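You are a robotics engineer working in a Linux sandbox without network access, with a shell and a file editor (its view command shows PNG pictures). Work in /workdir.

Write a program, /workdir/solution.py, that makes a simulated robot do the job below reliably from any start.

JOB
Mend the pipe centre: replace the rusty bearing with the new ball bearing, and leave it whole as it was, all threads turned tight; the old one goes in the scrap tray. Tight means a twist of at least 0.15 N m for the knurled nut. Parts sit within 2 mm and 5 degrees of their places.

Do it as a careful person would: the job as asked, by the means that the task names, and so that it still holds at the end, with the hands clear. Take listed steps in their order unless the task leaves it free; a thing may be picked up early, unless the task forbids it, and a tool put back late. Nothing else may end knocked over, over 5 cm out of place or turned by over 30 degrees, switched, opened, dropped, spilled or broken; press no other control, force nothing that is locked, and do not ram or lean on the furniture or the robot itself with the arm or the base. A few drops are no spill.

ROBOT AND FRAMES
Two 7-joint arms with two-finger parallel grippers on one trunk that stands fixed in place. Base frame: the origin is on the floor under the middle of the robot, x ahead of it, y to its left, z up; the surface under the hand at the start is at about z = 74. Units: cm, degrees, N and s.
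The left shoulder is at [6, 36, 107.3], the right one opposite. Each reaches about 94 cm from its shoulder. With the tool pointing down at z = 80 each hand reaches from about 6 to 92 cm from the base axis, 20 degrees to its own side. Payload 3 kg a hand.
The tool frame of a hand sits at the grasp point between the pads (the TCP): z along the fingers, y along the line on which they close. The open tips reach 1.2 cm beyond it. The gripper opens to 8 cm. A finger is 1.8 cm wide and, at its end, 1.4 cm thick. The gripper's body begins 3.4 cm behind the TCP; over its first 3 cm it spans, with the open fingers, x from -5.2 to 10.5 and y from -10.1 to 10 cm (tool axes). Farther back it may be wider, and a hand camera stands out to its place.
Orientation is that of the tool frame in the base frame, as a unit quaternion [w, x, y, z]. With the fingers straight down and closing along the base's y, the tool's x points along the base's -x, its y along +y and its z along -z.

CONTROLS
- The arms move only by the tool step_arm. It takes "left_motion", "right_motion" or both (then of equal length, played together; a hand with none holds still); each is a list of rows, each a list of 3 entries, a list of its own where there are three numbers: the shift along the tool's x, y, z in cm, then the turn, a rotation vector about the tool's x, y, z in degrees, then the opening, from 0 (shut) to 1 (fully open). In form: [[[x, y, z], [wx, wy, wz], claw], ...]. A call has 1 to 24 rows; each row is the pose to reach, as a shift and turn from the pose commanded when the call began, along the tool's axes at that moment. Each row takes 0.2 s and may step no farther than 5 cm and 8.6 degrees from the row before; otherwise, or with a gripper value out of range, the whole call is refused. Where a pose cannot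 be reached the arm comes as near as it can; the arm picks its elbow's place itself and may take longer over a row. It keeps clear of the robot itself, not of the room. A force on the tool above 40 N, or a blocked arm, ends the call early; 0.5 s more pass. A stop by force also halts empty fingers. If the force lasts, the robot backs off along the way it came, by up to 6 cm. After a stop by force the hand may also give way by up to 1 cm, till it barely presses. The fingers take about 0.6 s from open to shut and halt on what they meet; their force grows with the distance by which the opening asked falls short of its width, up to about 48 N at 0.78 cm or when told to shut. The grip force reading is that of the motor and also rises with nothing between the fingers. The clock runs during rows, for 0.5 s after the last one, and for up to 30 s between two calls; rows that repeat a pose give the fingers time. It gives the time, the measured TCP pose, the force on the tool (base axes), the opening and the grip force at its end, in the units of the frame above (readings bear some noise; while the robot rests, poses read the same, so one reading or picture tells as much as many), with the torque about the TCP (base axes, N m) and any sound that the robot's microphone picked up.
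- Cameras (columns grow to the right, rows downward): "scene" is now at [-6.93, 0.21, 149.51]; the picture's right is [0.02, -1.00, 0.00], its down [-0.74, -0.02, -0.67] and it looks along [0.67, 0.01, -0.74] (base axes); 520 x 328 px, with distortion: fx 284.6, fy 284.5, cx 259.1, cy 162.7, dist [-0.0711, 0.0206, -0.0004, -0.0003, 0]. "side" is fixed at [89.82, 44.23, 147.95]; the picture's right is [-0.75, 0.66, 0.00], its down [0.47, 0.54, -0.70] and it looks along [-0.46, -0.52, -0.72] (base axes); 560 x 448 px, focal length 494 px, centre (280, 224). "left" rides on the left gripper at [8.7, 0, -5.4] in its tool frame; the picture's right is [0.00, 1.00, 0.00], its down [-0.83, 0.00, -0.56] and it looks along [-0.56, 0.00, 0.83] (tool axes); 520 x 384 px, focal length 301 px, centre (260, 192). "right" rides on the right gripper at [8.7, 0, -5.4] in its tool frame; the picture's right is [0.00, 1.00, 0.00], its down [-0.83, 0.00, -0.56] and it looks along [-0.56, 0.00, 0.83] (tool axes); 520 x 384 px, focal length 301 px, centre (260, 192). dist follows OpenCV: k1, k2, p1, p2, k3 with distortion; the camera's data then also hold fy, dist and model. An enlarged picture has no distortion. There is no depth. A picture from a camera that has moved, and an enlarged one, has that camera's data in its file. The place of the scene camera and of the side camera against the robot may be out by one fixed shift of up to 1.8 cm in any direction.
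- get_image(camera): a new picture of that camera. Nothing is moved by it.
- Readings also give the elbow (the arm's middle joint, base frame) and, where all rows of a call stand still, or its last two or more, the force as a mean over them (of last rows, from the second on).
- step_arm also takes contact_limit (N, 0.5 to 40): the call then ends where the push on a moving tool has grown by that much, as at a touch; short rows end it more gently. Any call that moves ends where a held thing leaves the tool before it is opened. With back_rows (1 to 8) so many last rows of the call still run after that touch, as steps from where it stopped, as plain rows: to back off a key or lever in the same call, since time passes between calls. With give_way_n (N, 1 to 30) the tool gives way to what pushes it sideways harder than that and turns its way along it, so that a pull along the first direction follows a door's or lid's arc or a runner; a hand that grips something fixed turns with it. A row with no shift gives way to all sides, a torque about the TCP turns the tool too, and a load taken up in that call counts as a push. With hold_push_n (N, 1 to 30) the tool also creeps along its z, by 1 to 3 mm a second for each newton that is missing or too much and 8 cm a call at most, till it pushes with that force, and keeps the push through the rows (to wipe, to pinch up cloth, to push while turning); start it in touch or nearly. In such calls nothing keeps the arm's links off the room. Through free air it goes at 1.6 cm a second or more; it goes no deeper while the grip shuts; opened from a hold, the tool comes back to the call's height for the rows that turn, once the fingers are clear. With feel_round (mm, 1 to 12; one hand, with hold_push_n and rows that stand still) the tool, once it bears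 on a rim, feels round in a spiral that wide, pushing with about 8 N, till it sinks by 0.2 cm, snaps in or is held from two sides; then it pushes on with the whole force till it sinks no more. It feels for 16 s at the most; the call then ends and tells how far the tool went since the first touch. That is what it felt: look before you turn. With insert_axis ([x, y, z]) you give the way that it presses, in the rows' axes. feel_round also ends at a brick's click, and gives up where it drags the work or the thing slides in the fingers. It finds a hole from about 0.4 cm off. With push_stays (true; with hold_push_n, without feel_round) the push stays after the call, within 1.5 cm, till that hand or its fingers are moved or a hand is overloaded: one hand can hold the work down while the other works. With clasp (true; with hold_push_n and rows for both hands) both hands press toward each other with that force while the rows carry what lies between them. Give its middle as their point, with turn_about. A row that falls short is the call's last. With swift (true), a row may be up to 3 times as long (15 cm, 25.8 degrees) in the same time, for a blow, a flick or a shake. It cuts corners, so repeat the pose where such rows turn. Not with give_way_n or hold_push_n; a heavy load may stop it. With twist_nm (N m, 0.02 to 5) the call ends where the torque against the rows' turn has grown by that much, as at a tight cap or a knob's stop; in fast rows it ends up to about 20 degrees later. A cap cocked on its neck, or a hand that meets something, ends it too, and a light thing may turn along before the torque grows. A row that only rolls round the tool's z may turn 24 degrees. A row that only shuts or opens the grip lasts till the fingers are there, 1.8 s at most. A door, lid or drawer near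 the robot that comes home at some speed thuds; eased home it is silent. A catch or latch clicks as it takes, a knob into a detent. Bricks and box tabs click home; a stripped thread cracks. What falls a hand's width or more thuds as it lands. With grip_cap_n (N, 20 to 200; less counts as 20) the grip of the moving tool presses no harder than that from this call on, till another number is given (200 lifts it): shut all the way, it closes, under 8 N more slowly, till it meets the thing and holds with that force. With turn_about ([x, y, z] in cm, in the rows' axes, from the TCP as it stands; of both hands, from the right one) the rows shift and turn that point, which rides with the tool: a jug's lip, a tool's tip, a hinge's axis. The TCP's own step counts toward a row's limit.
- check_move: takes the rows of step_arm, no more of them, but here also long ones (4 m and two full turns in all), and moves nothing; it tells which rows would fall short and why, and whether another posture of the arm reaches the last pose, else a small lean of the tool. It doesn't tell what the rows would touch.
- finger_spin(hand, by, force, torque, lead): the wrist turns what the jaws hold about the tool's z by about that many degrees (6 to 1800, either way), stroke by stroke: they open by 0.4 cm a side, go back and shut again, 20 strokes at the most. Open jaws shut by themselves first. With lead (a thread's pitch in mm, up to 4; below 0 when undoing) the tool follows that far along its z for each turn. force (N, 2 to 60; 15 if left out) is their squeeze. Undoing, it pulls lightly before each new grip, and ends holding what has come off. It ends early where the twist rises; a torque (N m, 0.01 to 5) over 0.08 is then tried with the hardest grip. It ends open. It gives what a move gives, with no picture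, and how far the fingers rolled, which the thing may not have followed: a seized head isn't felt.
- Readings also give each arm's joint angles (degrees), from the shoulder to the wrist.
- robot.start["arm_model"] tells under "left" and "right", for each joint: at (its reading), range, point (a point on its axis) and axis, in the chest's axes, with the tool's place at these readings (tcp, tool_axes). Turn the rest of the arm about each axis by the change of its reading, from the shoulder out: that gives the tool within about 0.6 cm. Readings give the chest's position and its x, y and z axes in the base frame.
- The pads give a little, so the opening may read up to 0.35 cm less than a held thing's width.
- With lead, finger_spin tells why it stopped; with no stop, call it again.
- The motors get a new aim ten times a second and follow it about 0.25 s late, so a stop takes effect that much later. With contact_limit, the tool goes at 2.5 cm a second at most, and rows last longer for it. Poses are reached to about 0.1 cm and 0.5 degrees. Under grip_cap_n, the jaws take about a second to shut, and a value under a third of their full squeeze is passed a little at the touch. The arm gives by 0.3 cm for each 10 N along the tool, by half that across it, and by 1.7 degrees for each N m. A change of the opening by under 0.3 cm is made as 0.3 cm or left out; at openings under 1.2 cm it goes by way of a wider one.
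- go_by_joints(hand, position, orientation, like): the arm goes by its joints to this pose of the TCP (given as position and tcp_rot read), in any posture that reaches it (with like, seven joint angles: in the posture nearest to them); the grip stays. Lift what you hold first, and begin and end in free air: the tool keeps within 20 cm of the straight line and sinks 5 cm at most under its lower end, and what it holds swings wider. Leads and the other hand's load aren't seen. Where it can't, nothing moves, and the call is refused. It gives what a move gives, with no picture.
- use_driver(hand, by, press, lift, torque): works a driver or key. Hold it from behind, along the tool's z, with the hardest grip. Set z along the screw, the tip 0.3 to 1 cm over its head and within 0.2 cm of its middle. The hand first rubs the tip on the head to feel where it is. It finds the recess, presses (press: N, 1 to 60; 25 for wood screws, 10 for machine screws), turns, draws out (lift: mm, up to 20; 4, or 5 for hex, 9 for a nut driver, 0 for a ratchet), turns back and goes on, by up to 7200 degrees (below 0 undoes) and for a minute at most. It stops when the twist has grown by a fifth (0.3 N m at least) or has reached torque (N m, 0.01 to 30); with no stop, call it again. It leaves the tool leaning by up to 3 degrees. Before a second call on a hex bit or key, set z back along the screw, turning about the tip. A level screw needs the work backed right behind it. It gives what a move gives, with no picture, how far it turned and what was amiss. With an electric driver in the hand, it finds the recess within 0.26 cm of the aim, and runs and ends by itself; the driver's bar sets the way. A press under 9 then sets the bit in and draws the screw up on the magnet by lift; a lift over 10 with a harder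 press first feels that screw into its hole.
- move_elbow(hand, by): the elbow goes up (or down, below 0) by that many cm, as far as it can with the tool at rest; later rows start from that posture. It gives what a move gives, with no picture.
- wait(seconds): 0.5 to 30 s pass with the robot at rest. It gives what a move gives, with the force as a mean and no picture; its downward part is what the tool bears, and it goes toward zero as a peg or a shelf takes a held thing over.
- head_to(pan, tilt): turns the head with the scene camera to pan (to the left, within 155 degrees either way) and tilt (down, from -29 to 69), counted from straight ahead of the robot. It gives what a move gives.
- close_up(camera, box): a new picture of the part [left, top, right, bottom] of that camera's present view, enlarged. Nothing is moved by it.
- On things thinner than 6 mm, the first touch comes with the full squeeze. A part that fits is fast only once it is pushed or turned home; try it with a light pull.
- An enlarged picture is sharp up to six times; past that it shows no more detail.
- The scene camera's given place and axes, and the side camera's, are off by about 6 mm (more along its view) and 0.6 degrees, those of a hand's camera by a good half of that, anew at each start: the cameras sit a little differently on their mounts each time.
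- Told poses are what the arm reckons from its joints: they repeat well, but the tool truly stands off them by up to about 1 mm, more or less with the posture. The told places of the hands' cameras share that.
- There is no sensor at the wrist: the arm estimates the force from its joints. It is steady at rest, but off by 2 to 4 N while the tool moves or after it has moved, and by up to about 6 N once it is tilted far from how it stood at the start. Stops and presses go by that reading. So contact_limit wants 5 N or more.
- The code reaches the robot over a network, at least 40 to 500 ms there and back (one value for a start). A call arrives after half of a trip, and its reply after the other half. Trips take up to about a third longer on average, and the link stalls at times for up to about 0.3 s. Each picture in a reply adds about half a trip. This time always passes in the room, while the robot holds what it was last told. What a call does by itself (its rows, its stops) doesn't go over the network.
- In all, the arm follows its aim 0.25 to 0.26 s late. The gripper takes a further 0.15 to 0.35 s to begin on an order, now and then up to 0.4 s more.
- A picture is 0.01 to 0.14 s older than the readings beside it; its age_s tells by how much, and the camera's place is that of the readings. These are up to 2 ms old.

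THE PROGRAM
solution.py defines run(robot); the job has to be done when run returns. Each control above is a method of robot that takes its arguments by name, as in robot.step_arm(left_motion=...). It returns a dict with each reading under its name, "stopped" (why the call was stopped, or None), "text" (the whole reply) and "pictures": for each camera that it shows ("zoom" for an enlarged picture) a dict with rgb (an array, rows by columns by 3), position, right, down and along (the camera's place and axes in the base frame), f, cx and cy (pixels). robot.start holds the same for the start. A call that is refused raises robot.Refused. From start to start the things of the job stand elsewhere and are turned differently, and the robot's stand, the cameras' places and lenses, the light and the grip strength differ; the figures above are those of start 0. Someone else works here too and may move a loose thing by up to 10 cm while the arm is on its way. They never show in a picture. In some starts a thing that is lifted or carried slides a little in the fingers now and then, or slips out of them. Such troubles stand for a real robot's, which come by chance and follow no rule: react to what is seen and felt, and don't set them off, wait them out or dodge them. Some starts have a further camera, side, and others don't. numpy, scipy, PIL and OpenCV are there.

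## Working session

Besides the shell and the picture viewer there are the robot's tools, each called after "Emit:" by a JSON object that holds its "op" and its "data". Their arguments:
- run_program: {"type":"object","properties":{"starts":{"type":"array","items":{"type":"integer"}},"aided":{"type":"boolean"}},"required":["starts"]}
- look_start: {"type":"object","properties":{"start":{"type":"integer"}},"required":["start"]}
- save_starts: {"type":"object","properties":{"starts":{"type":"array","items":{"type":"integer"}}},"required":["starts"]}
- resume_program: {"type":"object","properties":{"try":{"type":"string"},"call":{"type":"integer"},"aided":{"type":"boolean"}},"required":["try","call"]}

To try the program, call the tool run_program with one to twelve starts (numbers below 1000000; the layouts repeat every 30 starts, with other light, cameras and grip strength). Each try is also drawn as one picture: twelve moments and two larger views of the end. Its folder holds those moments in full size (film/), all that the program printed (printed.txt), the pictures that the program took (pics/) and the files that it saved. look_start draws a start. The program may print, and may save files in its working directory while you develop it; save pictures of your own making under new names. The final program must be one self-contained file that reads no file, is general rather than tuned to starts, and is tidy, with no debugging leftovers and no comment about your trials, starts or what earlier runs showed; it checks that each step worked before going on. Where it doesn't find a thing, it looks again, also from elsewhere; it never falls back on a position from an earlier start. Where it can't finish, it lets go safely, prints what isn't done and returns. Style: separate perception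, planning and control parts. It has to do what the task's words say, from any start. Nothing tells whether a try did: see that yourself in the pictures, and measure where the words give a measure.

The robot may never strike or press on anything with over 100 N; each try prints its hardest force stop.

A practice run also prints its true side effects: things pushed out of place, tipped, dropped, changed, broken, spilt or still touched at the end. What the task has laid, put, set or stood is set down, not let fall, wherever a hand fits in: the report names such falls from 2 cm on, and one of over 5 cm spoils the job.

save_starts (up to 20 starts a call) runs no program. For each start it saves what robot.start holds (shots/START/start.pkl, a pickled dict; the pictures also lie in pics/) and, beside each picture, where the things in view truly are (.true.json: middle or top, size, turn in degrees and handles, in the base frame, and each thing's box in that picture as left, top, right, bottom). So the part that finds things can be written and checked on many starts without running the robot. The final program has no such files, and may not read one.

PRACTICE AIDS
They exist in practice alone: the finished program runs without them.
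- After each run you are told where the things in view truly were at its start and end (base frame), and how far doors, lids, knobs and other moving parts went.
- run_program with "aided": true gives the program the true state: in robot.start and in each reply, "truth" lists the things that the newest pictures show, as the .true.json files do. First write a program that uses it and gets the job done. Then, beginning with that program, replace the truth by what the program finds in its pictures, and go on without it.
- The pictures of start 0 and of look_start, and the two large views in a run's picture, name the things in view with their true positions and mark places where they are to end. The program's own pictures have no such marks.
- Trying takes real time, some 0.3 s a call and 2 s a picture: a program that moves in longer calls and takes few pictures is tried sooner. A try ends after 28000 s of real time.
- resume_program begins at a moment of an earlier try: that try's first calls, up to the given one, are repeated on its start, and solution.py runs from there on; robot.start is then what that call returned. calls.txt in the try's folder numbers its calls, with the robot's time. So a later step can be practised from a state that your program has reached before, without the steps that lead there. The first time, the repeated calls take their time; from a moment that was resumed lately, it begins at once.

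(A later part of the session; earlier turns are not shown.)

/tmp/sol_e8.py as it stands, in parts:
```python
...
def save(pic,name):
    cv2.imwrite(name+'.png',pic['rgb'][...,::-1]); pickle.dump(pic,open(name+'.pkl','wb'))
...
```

Emit:
{"op": "run_program", "data": {"starts": [15,16,17,18,19,20,21,22]}}

```text
start 15: the program ran to its end; ended at 830 s after 233 calls; force stops 0; side effects: none; picture: runs/034_start15/film.png
truly, at the start (base frame, cm): ball bearing middle [70.2, -12.3, 76.5], turned -124.0 degrees; cone head middle [67.0, 5.0, 82.8], turned -90.0 degrees; knurled nut middle [67.0, 5.0, 86.3], turned -90.0 degrees; scrap top [65.0, 30.0, 74.4], turned -87.0 degrees; bearing carton middle [70.2, -12.3, 75.0], turned -130.0 degrees; scrap tray middle [65.0, 30.0, 75.4], turned -87.0 degrees
truly, at the end (base frame, cm): ball bearing middle [67.0, 5.0, 83.1], turned -124.0 degrees; cone head middle [67.0, 5.0, 82.8], turned -90.0 degrees; knurled nut middle [67.0, 5.0, 86.3], turned -105.0 degrees; rusty bearing middle [65.4, 30.2, 74.9], turned -82.0 degrees; scrap top [65.0, 30.0, 74.4], turned -87.0 degrees; scrap tray middle [65.0, 30.0, 75.4], turned -87.0 degrees
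Trying again: the rusty bearing slipped out of the fingers.
The pipe centre is mended and its nut is tight; the rusty bearing lies in the scrap tray.

start 16: the program ran to its end; ended at 694 s after 210 calls; force stops 0; side effects: none; picture: runs/034_start16/film.png
truly, at the start (base frame, cm): ball bearing middle [52.5, -30.3, 76.5], turned -118.0 degrees; cone head middle [57.0, -5.0, 82.8], turned -90.0 degrees; knurled nut middle [57.0, -5.0, 86.3], turned -90.0 degrees; scrap top [55.0, 20.0, 74.4], turned -87.0 degrees; scrap tray middle [55.0, 20.0, 75.4], turned -87.0 degrees; bearing carton middle [52.5, -30.3, 75.0], turned -124.0 degrees; leaflet middle [84.0, -5.8, 87.3], turned -86.0 degrees; lid middle [92.0, -55.0, 89.3], turned -90.0 degrees
truly, at the end (base frame, cm): ball bearing middle [57.0, -5.0, 83.1], turned -118.0 degrees; cone head middle [57.0, -5.0, 82.8], turned -90.0 degrees; knurled nut middle [57.0, -5.0, 86.3], turned 75.0 degrees; rusty bearing middle [55.0, 20.0, 74.9], turned -90.0 degrees; scrap top [55.0, 20.0, 74.4], turned -87.0 degrees; bearing carton middle [52.5, -30.3, 75.0], turned -124.0 degrees; scrap tray middle [55.0, 20.0, 75.4], turned -87.0 degrees
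The pipe centre is mended and its nut is tight; the rusty bearing lies in the scrap tray.

start 17: the program ran to its end; ended at 728 s after 221 calls; force stops 0; side effects: none; picture: runs/034_start17/film.png
truly, at the start (base frame, cm): ball bearing middle [65.5, -16.6, 76.5], turned -71.0 degrees; cone head middle [57.0, 5.0, 82.8], turned -90.0 degrees; knurled nut middle [57.0, 5.0, 86.3], turned -90.0 degrees; scrap top [55.0, 30.0, 74.4], turned -87.0 degrees; scrap tray middle [55.0, 30.0, 75.4], turned -87.0 degrees; bearing carton middle [65.5, -16.6, 75.0], turned -77.0 degrees; leaflet middle [85.0, 15.8, 87.3], turned -86.0 degrees
truly, at the end (base frame, cm): ball bearing middle [57.0, 5.0, 83.1], turned -73.0 degrees; cone head middle [57.1, 5.0, 82.8], turned -89.0 degrees; knurled nut middle [57.0, 5.0, 86.3], turned 85.0 degrees; rusty bearing middle [55.2, 29.9, 74.9], turned -90.0 degrees; scrap top [55.0, 30.0, 74.4], turned -87.0 degrees; scrap tray middle [55.0, 30.0, 75.4], turned -87.0 degrees
The pipe centre is mended and its nut is tight; the rusty bearing lies in the scrap tray.

start 18: the program ran to its end; ended at 792 s after 232 calls; force stops 0; side effects: none; picture: runs/034_start18/film.png
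truly, at the start (base frame, cm): ball bearing middle [59.2, -15.8, 76.5], turned -122.0 degrees; cone head middle [72.0, -5.0, 82.8], turned -90.0 degrees; knurled nut middle [72.0, -5.0, 86.3], turned -90.0 degrees; scrap top [70.0, 20.0, 74.4], turned -87.0 degrees; bearing carton middle [59.2, -15.8, 75.0], turned -128.0 degrees; scrap tray middle [70.0, 20.0, 75.4], turned -87.0 degrees
truly, at the end (base frame, cm): ball bearing middle [72.0, -5.0, 83.1], turned -122.0 degrees; cone head middle [72.0, -5.0, 82.8], turned -90.0 degrees; knurled nut middle [72.0, -5.0, 86.3], turned 73.0 degrees; rusty bearing middle [69.6, 19.6, 74.9], turned -90.0 degrees; scrap top [70.0, 20.0, 74.4], turned -87.0 degrees; bearing carton middle [59.2, -15.8, 75.0], turned -128.0 degrees
The pipe centre is mended and its nut is tight; the rusty bearing lies in the scrap tray.

start 19: the program ran to its end; ended at 731 s after 231 calls; force stops 0; side effects: none; picture: runs/034_start19/film.png
truly, at the start (base frame, cm): ball bearing middle [49.4, -15.8, 76.5], turned -58.0 degrees; cone head middle [62.0, 0.0, 82.8], turned -90.0 degrees; knurled nut middle [62.0, 0.0, 86.3], turned -90.0 degrees; scrap top [60.0, 25.0, 74.4], turned -87.0 degrees; scrap tray middle [60.0, 25.0, 75.4], turned -87.0 degrees; bearing carton middle [49.4, -15.8, 75.0], turned -64.0 degrees
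truly, at the end (base frame, cm): ball bearing middle [62.0, 0.0, 83.1], turned -57.0 degrees; cone head middle [62.0, 0.0, 82.8], turned -75.0 degrees; knurled nut middle [62.0, 0.0, 86.3], turned 74.0 degrees; rusty bearing middle [60.2, 24.9, 74.9], turned -90.0 degrees; scrap top [60.0, 25.0, 74.4], turned -87.0 degrees; scrap tray middle [60.0, 25.0, 75.4], turned -87.0 degrees; bearing carton middle [49.4, -15.8, 75.0], turned -64.0 degrees
Trying again: the cone head is not where it was.
The pipe centre is mended and its nut is tight; the rusty bearing lies in the scrap tray.

start 20: the program ran to its end; ended at 739 s after 235 calls; force stops 0; side effects: none; picture: runs/034_start20/film.png
truly, at the start (base frame, cm): ball bearing middle [69.8, -26.2, 76.5], turned -69.0 degrees; cone head middle [67.0, -5.0, 82.8], turned -90.0 degrees; knurled nut middle [67.0, -5.0, 86.3], turned -90.0 degrees; scrap top [65.0, 20.0, 74.4], turned -87.0 degrees; scrap tray middle [65.0, 20.0, 75.4], turned -87.0 degrees; bearing carton middle [69.8, -26.2, 75.0], turned -75.0 degrees
truly, at the end (base frame, cm): ball bearing middle [67.0, -5.0, 83.1], turned -73.0 degrees; cone head middle [67.0, -5.0, 82.8], turned -91.0 degrees; knurled nut middle [67.0, -5.0, 86.3], turned -42.0 degrees; rusty bearing middle [64.8, 19.7, 74.9], turned -82.0 degrees; scrap top [65.0, 20.0, 74.4], turned -87.0 degrees; bearing carton middle [69.8, -26.2, 75.0], turned -75.0 degrees; scrap tray middle [65.0, 20.0, 75.4], turned -87.0 degrees
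Trying again: the knurled nut slipped out of the fingers.
The pipe centre is mended and its nut is tight; the rusty bearing lies in the scrap tray.

start 21: the program ran to its end; ended at 725 s after 214 calls; force stops 0; side effects: none; picture: runs/034_start21/film.png
truly, at the start (base frame, cm): ball bearing middle [57.2, -26.4, 76.5], turned -122.0 degrees; cone head middle [57.0, -5.0, 82.8], turned -90.0 degrees; knurled nut middle [57.0, -5.0, 86.3], turned -90.0 degrees; scrap top [55.0, 20.0, 74.4], turned -87.0 degrees; scrap tray middle [55.0, 20.0, 75.4], turned -87.0 degrees; bearing carton middle [57.2, -26.4, 75.0], turned -128.0 degrees; leaflet middle [80.8, -18.4, 87.3], turned -76.0 degrees
truly, at the end (base frame, cm): ball bearing middle [57.0, -5.0, 83.1], turned -121.0 degrees; cone head middle [57.0, -5.0, 82.8], turned -90.0 degrees; knurled nut middle [57.0, -5.0, 86.3], turned 89.0 degrees; rusty bearing middle [55.2, 20.3, 74.9], turned -90.0 degrees; scrap top [55.0, 20.0, 74.4], turned -87.0 degrees; bearing carton middle [57.2, -26.4, 75.0], turned -128.0 degrees; scrap tray middle [55.0, 20.0, 75.4], turned -87.0 degrees
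The pipe centre is mended and its nut is tight; the rusty bearing lies in the scrap tray.

start 22: the program ran to its end; ended at 717 s after 237 calls; force stops 0; side effects: none; picture: runs/034_start22/film.png
truly, at the start (base frame, cm): ball bearing middle [54.3, -20.4, 76.5], turned -96.0 degrees; cone head middle [57.0, -5.0, 82.8], turned -90.0 degrees; knurled nut middle [57.0, -5.0, 86.3], turned -90.0 degrees; scrap top [55.0, 20.0, 74.4], turned -87.0 degrees; bearing carton middle [54.3, -20.4, 75.0], turned -102.0 degrees; scrap tray middle [55.0, 20.0, 75.4], turned -87.0 degrees
truly, at the end (base frame, cm): ball bearing middle [57.0, -5.0, 83.1], turned -98.0 degrees; cone head middle [57.0, -5.0, 82.8], turned -75.0 degrees; knurled nut middle [57.0, -5.0, 86.3], turned 76.0 degrees; rusty bearing middle [55.0, 20.1, 74.9], turned -90.0 degrees; scrap top [55.0, 20.0, 74.4], turned -87.0 degrees; bearing carton middle [54.3, -20.4, 75.0], turned -102.0 degrees; scrap tray middle [55.0, 20.0, 75.4], turned -87.0 degrees
Trying again: the cone head is not where it was.
The pipe centre is mended and its nut is tight; the rusty bearing lies in the scrap tray.
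```

View /workdir/runs/034_start15/film.png

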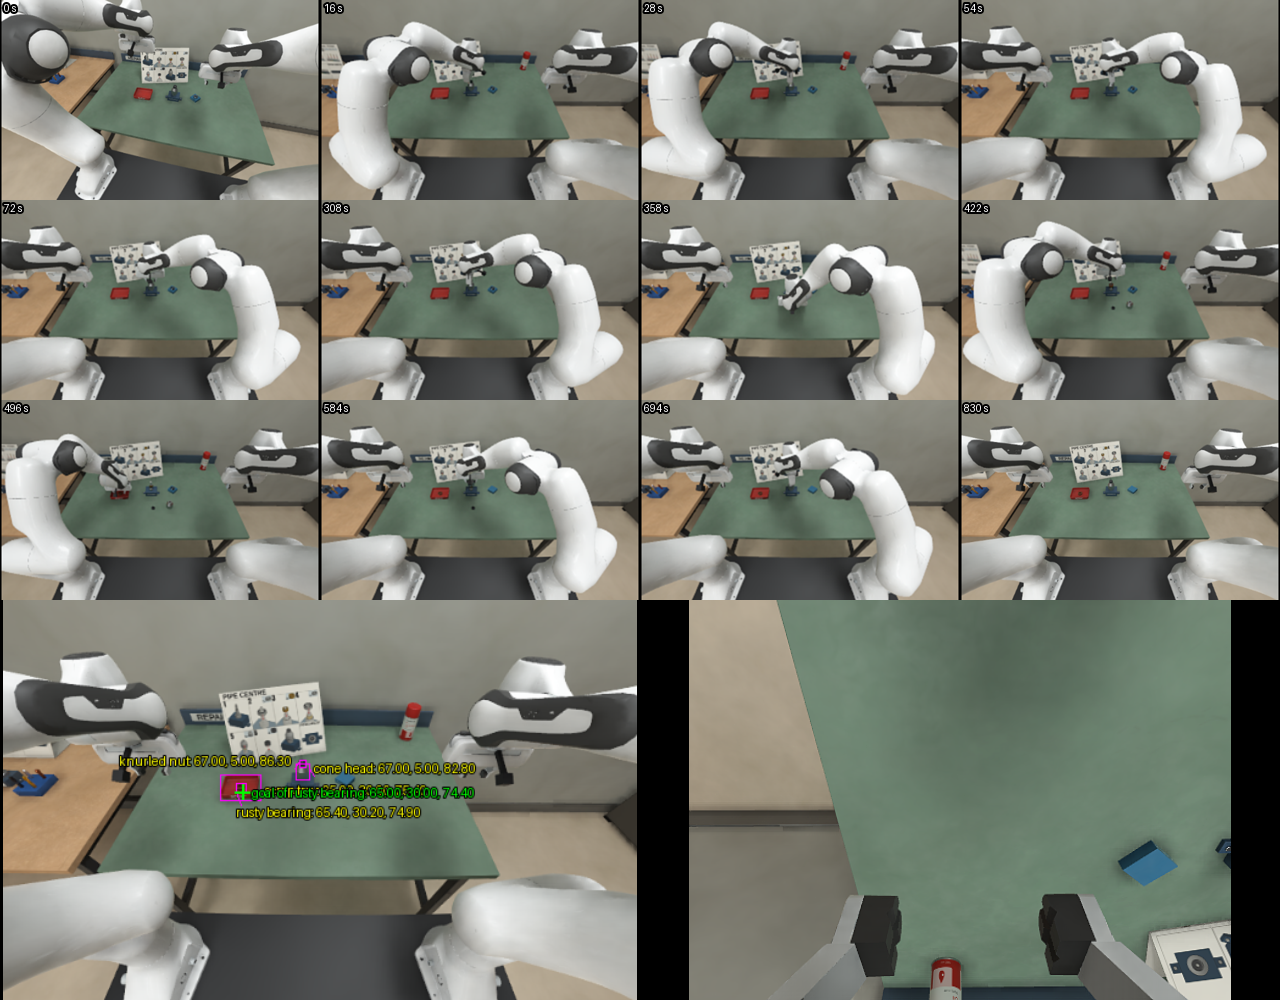

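Emit:
{"op": "run_program", "data": {"starts": [23,24,25,26,27,28,29]}}

```text
start 23: the program ran to its end; ended at 908 s after 339 calls; force stops 0; side effects: none; picture: runs/035_start23/film.png
truly, at the start (base frame, cm): ball bearing middle [65.5, -26.9, 76.5], turned -110.0 degrees; cone head middle [62.0, -10.0, 82.8], turned -90.0 degrees; knurled nut middle [62.0, -10.0, 86.3], turned -90.0 degrees; scrap top [60.0, 15.0, 74.4], turned -87.0 degrees; bearing carton middle [65.5, -26.9, 75.0], turned -116.0 degrees; scrap tray middle [60.0, 15.0, 75.4], turned -87.0 degrees
truly, at the end (base frame, cm): ball bearing middle [62.0, -10.0, 83.1], turned -108.0 degrees; cone head middle [62.0, -10.0, 82.8], turned -90.0 degrees; knurled nut middle [62.0, -10.0, 86.3], turned -52.0 degrees; rusty bearing middle [59.9, 15.1, 74.9], turned -91.0 degrees; scrap top [60.0, 15.0, 74.4], turned -87.0 degrees; bearing carton middle [65.5, -26.9, 75.0], turned -116.0 degrees; scrap tray middle [60.0, 15.0, 75.4], turned -87.0 degrees
Trying again: the knurled nut slipped out of the fingers.
Trying again: the fingers missed the knurled nut.
Trying again: the knurled nut is not where it was.
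The pipe centre is mended and its nut is tight; the rusty bearing lies in the scrap tray.

start 24: the program ran to its end; ended at 867 s after 229 calls; force stops 0; side effects: none; picture: runs/035_start24/film.png
truly, at the start (base frame, cm): ball bearing middle [49.6, -21.6, 76.5], turned -100.0 degrees; cone head middle [62.0, 0.0, 82.8], turned -90.0 degrees; knurled nut middle [62.0, 0.0, 86.3], turned -90.0 degrees; scrap top [60.0, 25.0, 74.4], turned -87.0 degrees; scrap tray middle [60.0, 25.0, 75.4], turned -87.0 degrees; bearing carton middle [49.6, -21.6, 75.0], turned -106.0 degrees
truly, at the end (base frame, cm): ball bearing middle [62.0, 0.0, 83.1], turned -105.0 degrees; cone head middle [62.0, 0.0, 82.8], turned -135.0 degrees; knurled nut middle [62.0, 0.0, 86.3], turned -121.0 degrees; rusty bearing middle [60.1, 24.9, 74.9], turned -90.0 degrees; scrap top [60.0, 25.0, 74.4], turned -87.0 degrees; bearing carton middle [49.6, -21.6, 75.0], turned -106.0 degrees; scrap tray middle [60.0, 25.0, 75.4], turned -87.0 degrees
The pipe centre is mended and its nut is tight; the rusty bearing lies in the scrap tray.

start 25: the program ran to its end; ended at 780 s after 214 calls; force stops 0; side effects: none; picture: runs/035_start25/film.png
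truly, at the start (base frame, cm): ball bearing middle [52.1, -8.1, 76.5], turned -63.0 degrees; cone head middle [62.0, 5.0, 82.8], turned -90.0 degrees; knurled nut middle [62.0, 5.0, 86.3], turned -90.0 degrees; scrap top [60.0, 30.0, 74.4], turned -87.0 degrees; scrap tray middle [60.0, 30.0, 75.4], turned -87.0 degrees; bearing carton middle [52.1, -8.1, 75.0], turned -69.0 degrees; leaflet middle [80.2, 18.8, 87.3], turned -88.0 degrees
truly, at the end (base frame, cm): ball bearing middle [62.0, 5.0, 83.1], turned -66.0 degrees; cone head middle [62.0, 5.0, 82.8], turned -96.0 degrees; knurled nut middle [62.0, 5.0, 86.3], turned 74.0 degrees; rusty bearing middle [60.5, 30.3, 74.9], turned -90.0 degrees; scrap top [60.1, 30.0, 74.4], turned -87.0 degrees; scrap tray middle [60.1, 30.0, 75.4], turned -87.0 degrees
The pipe centre is mended and its nut is tight; the rusty bearing lies in the scrap tray.

start 26: the program ran to its end; ended at 754 s after 215 calls; force stops 0; side effects: none; picture: runs/035_start26/film.png
truly, at the start (base frame, cm): ball bearing middle [67.7, -21.9, 76.5], turned -90.0 degrees; cone head middle [67.0, -5.0, 82.8], turned -90.0 degrees; knurled nut middle [67.0, -5.0, 86.3], turned -90.0 degrees; scrap top [65.0, 20.0, 74.4], turned -87.0 degrees; scrap tray middle [65.0, 20.0, 75.4], turned -87.0 degrees; bearing carton middle [67.7, -21.9, 75.0], turned -96.0 degrees
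truly, at the end (base frame, cm): ball bearing middle [67.0, -5.0, 83.1], turned -90.0 degrees; cone head middle [67.1, -5.0, 82.8], turned -90.0 degrees; knurled nut middle [67.0, -5.0, 86.3], turned 74.0 degrees; rusty bearing middle [65.4, 20.1, 74.9], turned -90.0 degrees; scrap top [65.0, 20.0, 74.4], turned -87.0 degrees; scrap tray middle [65.0, 20.0, 75.4], turned -87.0 degrees; bearing carton middle [67.7, -21.9, 75.0], turned -96.0 degrees
The pipe centre is mended and its nut is tight; the rusty bearing lies in the scrap tray.

start 27: the program ran to its end; ended at 737 s after 237 calls; force stops 0; side effects: none; picture: runs/035_start27/film.png
truly, at the start (base frame, cm): ball bearing middle [62.2, -27.2, 76.5], turned -107.0 degrees; cone head middle [62.0, -5.0, 82.8], turned -90.0 degrees; knurled nut middle [62.0, -5.0, 86.3], turned -90.0 degrees; scrap top [60.0, 20.0, 74.4], turned -87.0 degrees; scrap tray middle [60.0, 20.0, 75.4], turned -87.0 degrees; bearing carton middle [62.2, -27.2, 75.0], turned -113.0 degrees
truly, at the end (base frame, cm): ball bearing middle [62.0, -5.0, 83.1], turned -106.0 degrees; cone head middle [62.0, -5.0, 82.8], turned -90.0 degrees; knurled nut middle [62.0, -5.0, 86.3], turned 103.0 degrees; rusty bearing middle [60.3, 20.3, 74.9], turned -91.0 degrees; scrap top [60.0, 20.0, 74.4], turned -87.0 degrees; bearing carton middle [62.2, -27.2, 75.0], turned -113.0 degrees; scrap tray middle [60.0, 20.0, 75.4], turned -87.0 degrees
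Trying again: the fingers missed the knurled nut.
Trying again: the knurled nut is not where it was.
The pipe centre is mended and its nut is tight; the rusty bearing lies in the scrap tray.

start 28: the program ran to its end; ended at 755 s after 224 calls; force stops 0; side effects: none; picture: runs/035_start28/film.png
truly, at the start (base frame, cm): ball bearing middle [53.9, -4.5, 76.5], turned -74.0 degrees; cone head middle [62.0, 10.0, 82.8], turned -90.0 degrees; knurled nut middle [62.0, 10.0, 86.3], turned -90.0 degrees; scrap top [60.0, 35.0, 74.4], turned -87.0 degrees; bearing carton middle [53.9, -4.5, 75.0], turned -80.0 degrees; scrap tray middle [60.0, 35.0, 75.4], turned -87.0 degrees
truly, at the end (base frame, cm): ball bearing middle [62.0, 10.0, 83.1], turned -74.0 degrees; cone head middle [62.0, 10.0, 82.8], turned -91.0 degrees; knurled nut middle [62.0, 10.0, 86.3], turned 73.0 degrees; rusty bearing middle [60.8, 35.6, 74.9], turned -90.0 degrees; scrap top [60.0, 35.0, 74.4], turned -87.0 degrees; scrap tray middle [60.0, 35.0, 75.4], turned -87.0 degrees
The pipe centre is mended and its nut is tight; the rusty bearing lies in the scrap tray.

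start 29: the program ran to its end; ended at 695 s after 213 calls; force stops 0; side effects: none; picture: runs/035_start29/film.png
truly, at the start (base frame, cm): ball bearing middle [49.0, -14.2, 76.5], turned -99.0 degrees; cone head middle [57.0, 5.0, 82.8], turned -90.0 degrees; knurled nut middle [57.0, 5.0, 86.3], turned -90.0 degrees; scrap top [55.0, 30.0, 74.4], turned -87.0 degrees; bearing carton middle [49.0, -14.2, 75.0], turned -105.0 degrees; scrap tray middle [55.0, 30.0, 75.4], turned -87.0 degrees
truly, at the end (base frame, cm): ball bearing middle [57.0, 5.0, 83.1], turned -98.0 degrees; cone head middle [57.0, 5.0, 82.8], turned -90.0 degrees; knurled nut middle [57.0, 5.0, 86.3], turned 87.0 degrees; rusty bearing middle [55.3, 29.9, 74.9], turned -90.0 degrees; scrap top [55.0, 30.0, 74.4], turned -87.0 degrees; scrap tray middle [55.0, 30.0, 75.4], turned -87.0 degrees; bearing carton middle [49.0, -14.2, 75.0], turned -105.0 degrees
The pipe centre is mended and its nut is tight; the rusty bearing lies in the scrap tray.
```

Emit:
{"op": "run_program", "data": {"starts": [4035,7518,12020,30023,45025,60028,90029,123457,250016,500021,777777,999988]}}

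```text
start 4035: the program ran to its end; ended at 739 s after 218 calls; force stops 0; side effects: none; picture: runs/036_start4035/film.png
truly, at the start (base frame, cm): ball bearing middle [70.2, -12.3, 76.5], turned -124.0 degrees; cone head middle [67.0, 5.0, 82.8], turned -90.0 degrees; knurled nut middle [67.0, 5.0, 86.3], turned -90.0 degrees; scrap top [65.0, 30.0, 74.4], turned -87.0 degrees; scrap tray middle [65.0, 30.0, 75.4], turned -87.0 degrees; bearing carton middle [70.2, -12.3, 75.0], turned -130.0 degrees
truly, at the end (base frame, cm): ball bearing middle [67.0, 5.0, 83.1], turned -123.0 degrees; cone head middle [67.0, 5.0, 82.8], turned -90.0 degrees; knurled nut middle [67.0, 5.0, 86.3], turned -106.0 degrees; rusty bearing middle [65.0, 29.8, 74.9], turned -90.0 degrees; scrap top [65.0, 30.0, 74.4], turned -87.0 degrees; scrap tray middle [65.0, 30.0, 75.4], turned -87.0 degrees
The pipe centre is mended and its nut is tight; the rusty bearing lies in the scrap tray.

start 7518: the program ran to its end; ended at 687 s after 213 calls; force stops 0; side effects: none; picture: runs/036_start7518/film.png
truly, at the start (base frame, cm): ball bearing middle [59.2, -15.8, 76.5], turned -122.0 degrees; cone head middle [72.0, -5.0, 82.8], turned -90.0 degrees; knurled nut middle [72.0, -5.0, 86.3], turned -90.0 degrees; scrap top [70.0, 20.0, 74.4], turned -87.0 degrees; bearing carton middle [59.2, -15.8, 75.0], turned -128.0 degrees; scrap tray middle [70.0, 20.0, 75.4], turned -87.0 degrees
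truly, at the end (base frame, cm): ball bearing middle [72.0, -5.0, 83.1], turned -122.0 degrees; cone head middle [71.9, -5.0, 82.8], turned -90.0 degrees; knurled nut middle [72.0, -5.0, 86.3], turned 83.0 degrees; rusty bearing middle [69.7, 19.9, 74.9], turned -90.0 degrees; scrap top [70.0, 20.0, 74.4], turned -87.0 degrees; bearing carton middle [59.2, -15.8, 75.0], turned -128.0 degrees
The pipe centre is mended and its nut is tight; the rusty bearing lies in the scrap tray.

start 12020: the program ran to its end; ended at 806 s after 272 calls; force stops 0; side effects: none; picture: runs/036_start12020/film.png
truly, at the start (base frame, cm): ball bearing middle [69.7, -26.2, 76.5], turned -69.0 degrees; cone head middle [67.0, -5.0, 82.8], turned -90.0 degrees; knurled nut middle [67.0, -5.0, 86.3], turned -90.0 degrees; scrap top [65.0, 20.0, 74.4], turned -87.0 degrees; bearing carton middle [69.7, -26.2, 75.0], turned -75.0 degrees; scrap tray middle [65.0, 20.0, 75.4], turned -87.0 degrees
truly, at the end (base frame, cm): ball bearing middle [67.0, -5.0, 83.1], turned -84.0 degrees; cone head middle [66.9, -5.0, 82.8], turned -90.0 degrees; knurled nut middle [67.0, -5.0, 86.3], turned -107.0 degrees; rusty bearing middle [65.0, 20.3, 74.9], turned -80.0 degrees; scrap top [65.0, 20.0, 74.4], turned -87.0 degrees; bearing carton middle [69.7, -26.3, 75.0], turned -75.0 degrees; scrap tray middle [65.0, 20.0, 75.4], turned -87.0 degrees
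Trying again: the cone head slipped out of the fingers.
Trying again: the rusty bearing slipped out of the fingers.
Trying again: the new bearing slipped out of the fingers.
The pipe centre is mended and its nut is tight; the rusty bearing lies in the scrap tray.

start 30023: the program ran to its end; ended at 718 s after 210 calls; force stops 0; side effects: none; picture: runs/036_start30023/film.png
truly, at the start (base frame, cm): ball bearing middle [65.5, -26.9, 76.5], turned -110.0 degrees; cone head middle [62.0, -10.0, 82.8], turned -90.0 degrees; knurled nut middle [62.0, -10.0, 86.3], turned -90.0 degrees; scrap top [60.0, 15.0, 74.4], turned -87.0 degrees; scrap tray middle [60.0, 15.0, 75.4], turned -87.0 degrees; bearing carton middle [65.5, -26.9, 75.0], turned -116.0 degrees
truly, at the end (base frame, cm): ball bearing middle [62.0, -10.0, 83.1], turned -108.0 degrees; cone head middle [62.0, -10.0, 82.8], turned -90.0 degrees; knurled nut middle [62.0, -10.0, 86.3], turned 74.0 degrees; rusty bearing middle [60.0, 15.0, 74.9], turned -90.0 degrees; scrap top [60.0, 15.0, 74.4], turned -87.0 degrees; bearing carton middle [65.5, -26.9, 75.0], turned -116.0 degrees; scrap tray middle [60.0, 15.0, 75.4], turned -87.0 degrees
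The pipe centre is mended and its nut is tight; the rusty bearing lies in the scrap tray.

start 45025: the program ran to its end; ended at 685 s after 216 calls; force stops 0; side effects: none; picture: runs/036_start45025/film.png
truly, at the start (base frame, cm): ball bearing middle [52.1, -8.1, 76.5], turned -63.0 degrees; cone head middle [62.0, 5.0, 82.8], turned -90.0 degrees; knurled nut middle [62.0, 5.0, 86.3], turned -90.0 degrees; scrap top [60.0, 30.0, 74.4], turned -87.0 degrees; bearing carton middle [52.1, -8.1, 75.0], turned -69.0 degrees; scrap tray middle [60.0, 30.0, 75.4], turned -87.0 degrees; leaflet middle [80.2, 18.8, 87.3], turned -88.0 degrees
truly, at the end (base frame, cm): ball bearing middle [62.0, 5.0, 83.1], turned -63.0 degrees; cone head middle [62.0, 5.0, 82.8], turned -90.0 degrees; knurled nut middle [62.0, 5.0, 86.3], turned 74.0 degrees; rusty bearing middle [60.7, 29.9, 74.9], turned -83.0 degrees; scrap top [60.0, 30.0, 74.4], turned -87.0 degrees; scrap tray middle [60.0, 30.0, 75.4], turned -87.0 degrees
The pipe centre is mended and its nut is tight; the rusty bearing lies in the scrap tray.

start 60028: the program ran to its end; ended at 733 s after 218 calls; force stops 0; side effects: none; picture: runs/036_start60028/film.png
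truly, at the start (base frame, cm): ball bearing middle [53.8, -4.5, 76.5], turned -74.0 degrees; cone head middle [62.0, 10.0, 82.8], turned -90.0 degrees; knurled nut middle [62.0, 10.0, 86.3], turned -90.0 degrees; scrap top [60.0, 35.0, 74.4], turned -87.0 degrees; bearing carton middle [53.8, -4.5, 75.0], turned -80.0 degrees; scrap tray middle [60.0, 35.0, 75.4], turned -87.0 degrees
truly, at the end (base frame, cm): ball bearing middle [62.0, 10.0, 83.1], turned -70.0 degrees; cone head middle [62.0, 10.0, 82.8], turned -90.0 degrees; knurled nut middle [62.0, 10.0, 86.3], turned 73.0 degrees; rusty bearing middle [59.7, 35.3, 74.9], turned -101.0 degrees; scrap top [60.0, 35.0, 74.4], turned -87.0 degrees; scrap tray middle [60.0, 35.0, 75.4], turned -87.0 degrees
The pipe centre is mended and its nut is tight; the rusty bearing lies in the scrap tray.

start 90029: the program ran to its end; ended at 710 s after 222 calls; force stops 0; side effects: none; picture: runs/036_start90029/film.png
truly, at the start (base frame, cm): ball bearing middle [49.0, -14.3, 76.5], turned -99.0 degrees; cone head middle [57.0, 5.0, 82.8], turned -90.0 degrees; knurled nut middle [57.0, 5.0, 86.3], turned -90.0 degrees; scrap top [55.0, 30.0, 74.4], turned -87.0 degrees; scrap tray middle [55.0, 30.0, 75.4], turned -87.0 degrees; bearing carton middle [49.0, -14.3, 75.0], turned -105.0 degrees; lid middle [92.0, -45.0, 89.3], turned -90.0 degrees; penetrating oil can middle [92.0, -45.0, 82.1], turned -90.0 degrees; leaflet middle [84.9, 9.0, 87.3], turned -109.0 degrees
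truly, at the end (base frame, cm): ball bearing middle [57.0, 5.0, 83.1], turned -99.0 degrees; cone head middle [57.0, 5.0, 82.8], turned -90.0 degrees; knurled nut middle [57.0, 5.0, 86.3], turned 83.0 degrees; rusty bearing middle [55.0, 29.8, 74.9], turned -90.0 degrees; scrap top [55.0, 30.0, 74.4], turned -87.0 degrees; scrap tray middle [55.0, 30.0, 75.4], turned -87.0 degrees; bearing carton middle [49.0, -14.3, 75.0], turned -105.0 degrees
The pipe centre is mended and its nut is tight; the rusty bearing lies in the scrap tray.

start 123457: the program ran to its end; ended at 791 s after 216 calls; force stops 0; side effects: none; picture: runs/036_start123457/film.png
truly, at the start (base frame, cm): ball bearing middle [60.6, -20.9, 76.5], turned -102.0 degrees; cone head middle [62.0, 0.0, 82.8], turned -90.0 degrees; knurled nut middle [62.0, 0.0, 86.3], turned -90.0 degrees; scrap top [60.0, 25.0, 74.4], turned -87.0 degrees; scrap tray middle [60.0, 25.0, 75.4], turned -87.0 degrees; bearing carton middle [60.6, -20.9, 75.0], turned -108.0 degrees
truly, at the end (base frame, cm): ball bearing middle [62.0, 0.0, 83.1], turned -102.0 degrees; cone head middle [62.0, 0.0, 82.8], turned -91.0 degrees; knurled nut middle [62.0, 0.0, 86.3], turned 73.0 degrees; rusty bearing middle [60.3, 25.2, 74.9], turned -90.0 degrees; scrap top [60.0, 25.0, 74.4], turned -87.0 degrees; scrap tray middle [60.0, 25.0, 75.4], turned -87.0 degrees; bearing carton middle [60.6, -20.9, 75.0], turned -108.0 degrees
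The pipe centre is mended and its nut is tight; the rusty bearing lies in the scrap tray.

start 250016: the program ran to its end; ended at 704 s after 214 calls; force stops 0; side effects: none; picture: runs/036_start250016/film.png
truly, at the start (base frame, cm): ball bearing middle [67.7, -21.9, 76.5], turned -90.0 degrees; cone head middle [67.0, -5.0, 82.8], turned -90.0 degrees; knurled nut middle [67.0, -5.0, 86.3], turned -90.0 degrees; scrap top [65.0, 20.0, 74.4], turned -87.0 degrees; bearing carton middle [67.7, -21.9, 75.0], turned -96.0 degrees; scrap tray middle [65.0, 20.0, 75.4], turned -87.0 degrees
truly, at the end (base frame, cm): ball bearing middle [67.0, -5.0, 83.1], turned -90.0 degrees; cone head middle [67.0, -5.0, 82.8], turned -90.0 degrees; knurled nut middle [67.0, -5.0, 86.3], turned 78.0 degrees; rusty bearing middle [65.4, 20.0, 74.9], turned -90.0 degrees; scrap top [65.0, 20.0, 74.4], turned -87.0 degrees; scrap tray middle [65.0, 20.0, 75.4], turned -87.0 degrees; bearing carton middle [67.7, -21.9, 75.0], turned -96.0 degrees
The pipe centre is mended and its nut is tight; the rusty bearing lies in the scrap tray.

start 500021: the program ran to its end; ended at 843 s after 232 calls; force stops 0; side effects: none; picture: runs/036_start500021/film.png
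truly, at the start (base frame, cm): ball bearing middle [59.4, -28.0, 76.5], turned -126.0 degrees; cone head middle [62.0, -5.0, 82.8], turned -90.0 degrees; knurled nut middle [62.0, -5.0, 86.3], turned -90.0 degrees; scrap top [60.0, 20.0, 74.4], turned -87.0 degrees; scrap tray middle [60.0, 20.0, 75.4], turned -87.0 degrees; bearing carton middle [59.4, -28.0, 75.0], turned -132.0 degrees
truly, at the end (base frame, cm): ball bearing middle [62.0, -5.0, 83.1], turned -131.0 degrees; cone head middle [62.0, -5.0, 82.8], turned -90.0 degrees; knurled nut middle [62.0, -5.0, 86.3], turned -80.0 degrees; rusty bearing middle [59.8, 20.2, 74.9], turned -90.0 degrees; scrap top [60.0, 20.0, 74.4], turned -87.0 degrees; bearing carton middle [59.5, -28.2, 75.0], turned -132.0 degrees; scrap tray middle [60.0, 20.0, 75.4], turned -87.0 degrees
Trying again: the knurled nut slipped out of the fingers.
The pipe centre is mended and its nut is tight; the rusty bearing lies in the scrap tray.

start 777777: the program ran to its end; ended at 696 s after 214 calls; force stops 0; side effects: none; picture: runs/036_start777777/film.png
truly, at the start (base frame, cm): ball bearing middle [62.2, -27.2, 76.5], turned -107.0 degrees; cone head middle [62.0, -5.0, 82.8], turned -90.0 degrees; knurled nut middle [62.0, -5.0, 86.3], turned -90.0 degrees; scrap top [60.0, 20.0, 74.4], turned -87.0 degrees; bearing carton middle [62.2, -27.2, 75.0], turned -113.0 degrees; scrap tray middle [60.0, 20.0, 75.4], turned -87.0 degrees
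truly, at the end (base frame, cm): ball bearing middle [62.0, -5.0, 83.1], turned -107.0 degrees; cone head middle [62.0, -5.0, 82.8], turned -90.0 degrees; knurled nut middle [62.0, -5.0, 86.3], turned 75.0 degrees; rusty bearing middle [60.1, 20.1, 74.9], turned -90.0 degrees; scrap top [60.0, 20.0, 74.4], turned -87.0 degrees; bearing carton middle [62.2, -27.2, 75.0], turned -113.0 degrees; scrap tray middle [60.0, 20.0, 75.4], turned -87.0 degrees
The pipe centre is mended and its nut is tight; the rusty bearing lies in the scrap tray.

start 999988: the program ran to its end; ended at 707 s after 218 calls; force stops 0; side effects: none; picture: runs/036_start999988/film.png
truly, at the start (base frame, cm): ball bearing middle [53.9, -4.5, 76.5], turned -74.0 degrees; cone head middle [62.0, 10.0, 82.8], turned -90.0 degrees; knurled nut middle [62.0, 10.0, 86.3], turned -90.0 degrees; scrap top [60.0, 35.0, 74.4], turned -87.0 degrees; scrap tray middle [60.0, 35.0, 75.4], turned -87.0 degrees; bearing carton middle [53.9, -4.5, 75.0], turned -80.0 degrees
truly, at the end (base frame, cm): ball bearing middle [62.0, 10.0, 83.1], turned -75.0 degrees; cone head middle [62.0, 10.0, 82.8], turned -81.0 degrees; knurled nut middle [62.0, 10.0, 86.3], turned 79.0 degrees; rusty bearing middle [60.2, 35.5, 74.9], turned -81.0 degrees; scrap top [60.0, 35.0, 74.4], turned -87.0 degrees; scrap tray middle [60.0, 35.0, 75.4], turned -87.0 degrees
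The pipe centre is mended and its nut is tight; the rusty bearing lies in the scrap tray.
```

```bash
cd /workdir; ls runs/035_start23/pics | tail -6; rm -f /tmp/m.png; python3 - <<'EOF'
import glob
from PIL import Image
ims=[]
for r in ('035_start23','035_start28','034_start18'):
    fs=sorted(f for f in glob.glob(f'/workdir/runs/{r}/pics/*zoom*.png'))
    ims+= [Image.open(f).convert('RGB').resize((420,300)) for f in fs[-2:]]
m=Image.new('RGB',(1260,600))
for i,im in enumerate(ims): m.paste(im,(420*(i//2),300*(i%2)))
m.save('/tmp/m.png'); print(len(ims))
EOF
```

```text
362_zoom.json
362_zoom.png
370_zoom.json
370_zoom.png
373_zoom.json
373_zoom.png
6
```

View /tmp/m.png

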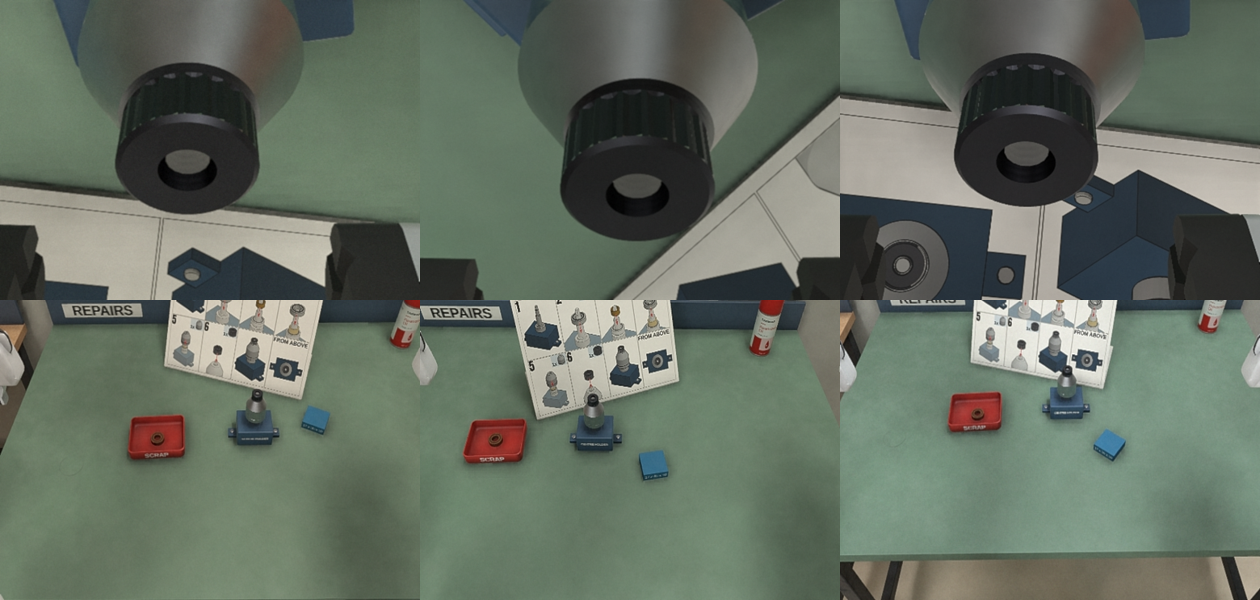

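```bash
cd /workdir; md5sum solution.py; tail -16 solution.py; for k in "slipped" "not where it was" "fingers missed" "Stopped" "is mended"; do echo "$k: $(cat runs/03[456]_*/printed.txt | grep -c "$k") in $(grep -l "$k" runs/03[456]_*/printed.txt | wc -l) tries"; done
```

```text
ea68123f2629ecd22773d2e7b12828dc  solution.py
                ("check the scrap tray", self.check_scrap),
                ("take the hands clear", lambda: self.use(None))]


def run(robot):
    job = Job(robot)
    steps = job.steps()
    for index, (_, step) in enumerate(steps):
        try:
            step()
        except Exception as error:
            for arm in job.arms.values():
                job.recover(arm)
            print(f"Stopped: {error}. Not done: {'; '.join(name for name, _ in steps[index:])}.")
            return
    print("The pipe centre is mended and its nut is tight; the rusty bearing lies in the scrap tray.")
slipped: 7 in 5 tries
not where it was: 4 in 4 tries
fingers missed: 2 in 2 tries
Stopped: 0 in 0 tries
is mended: 27 in 27 tries
```

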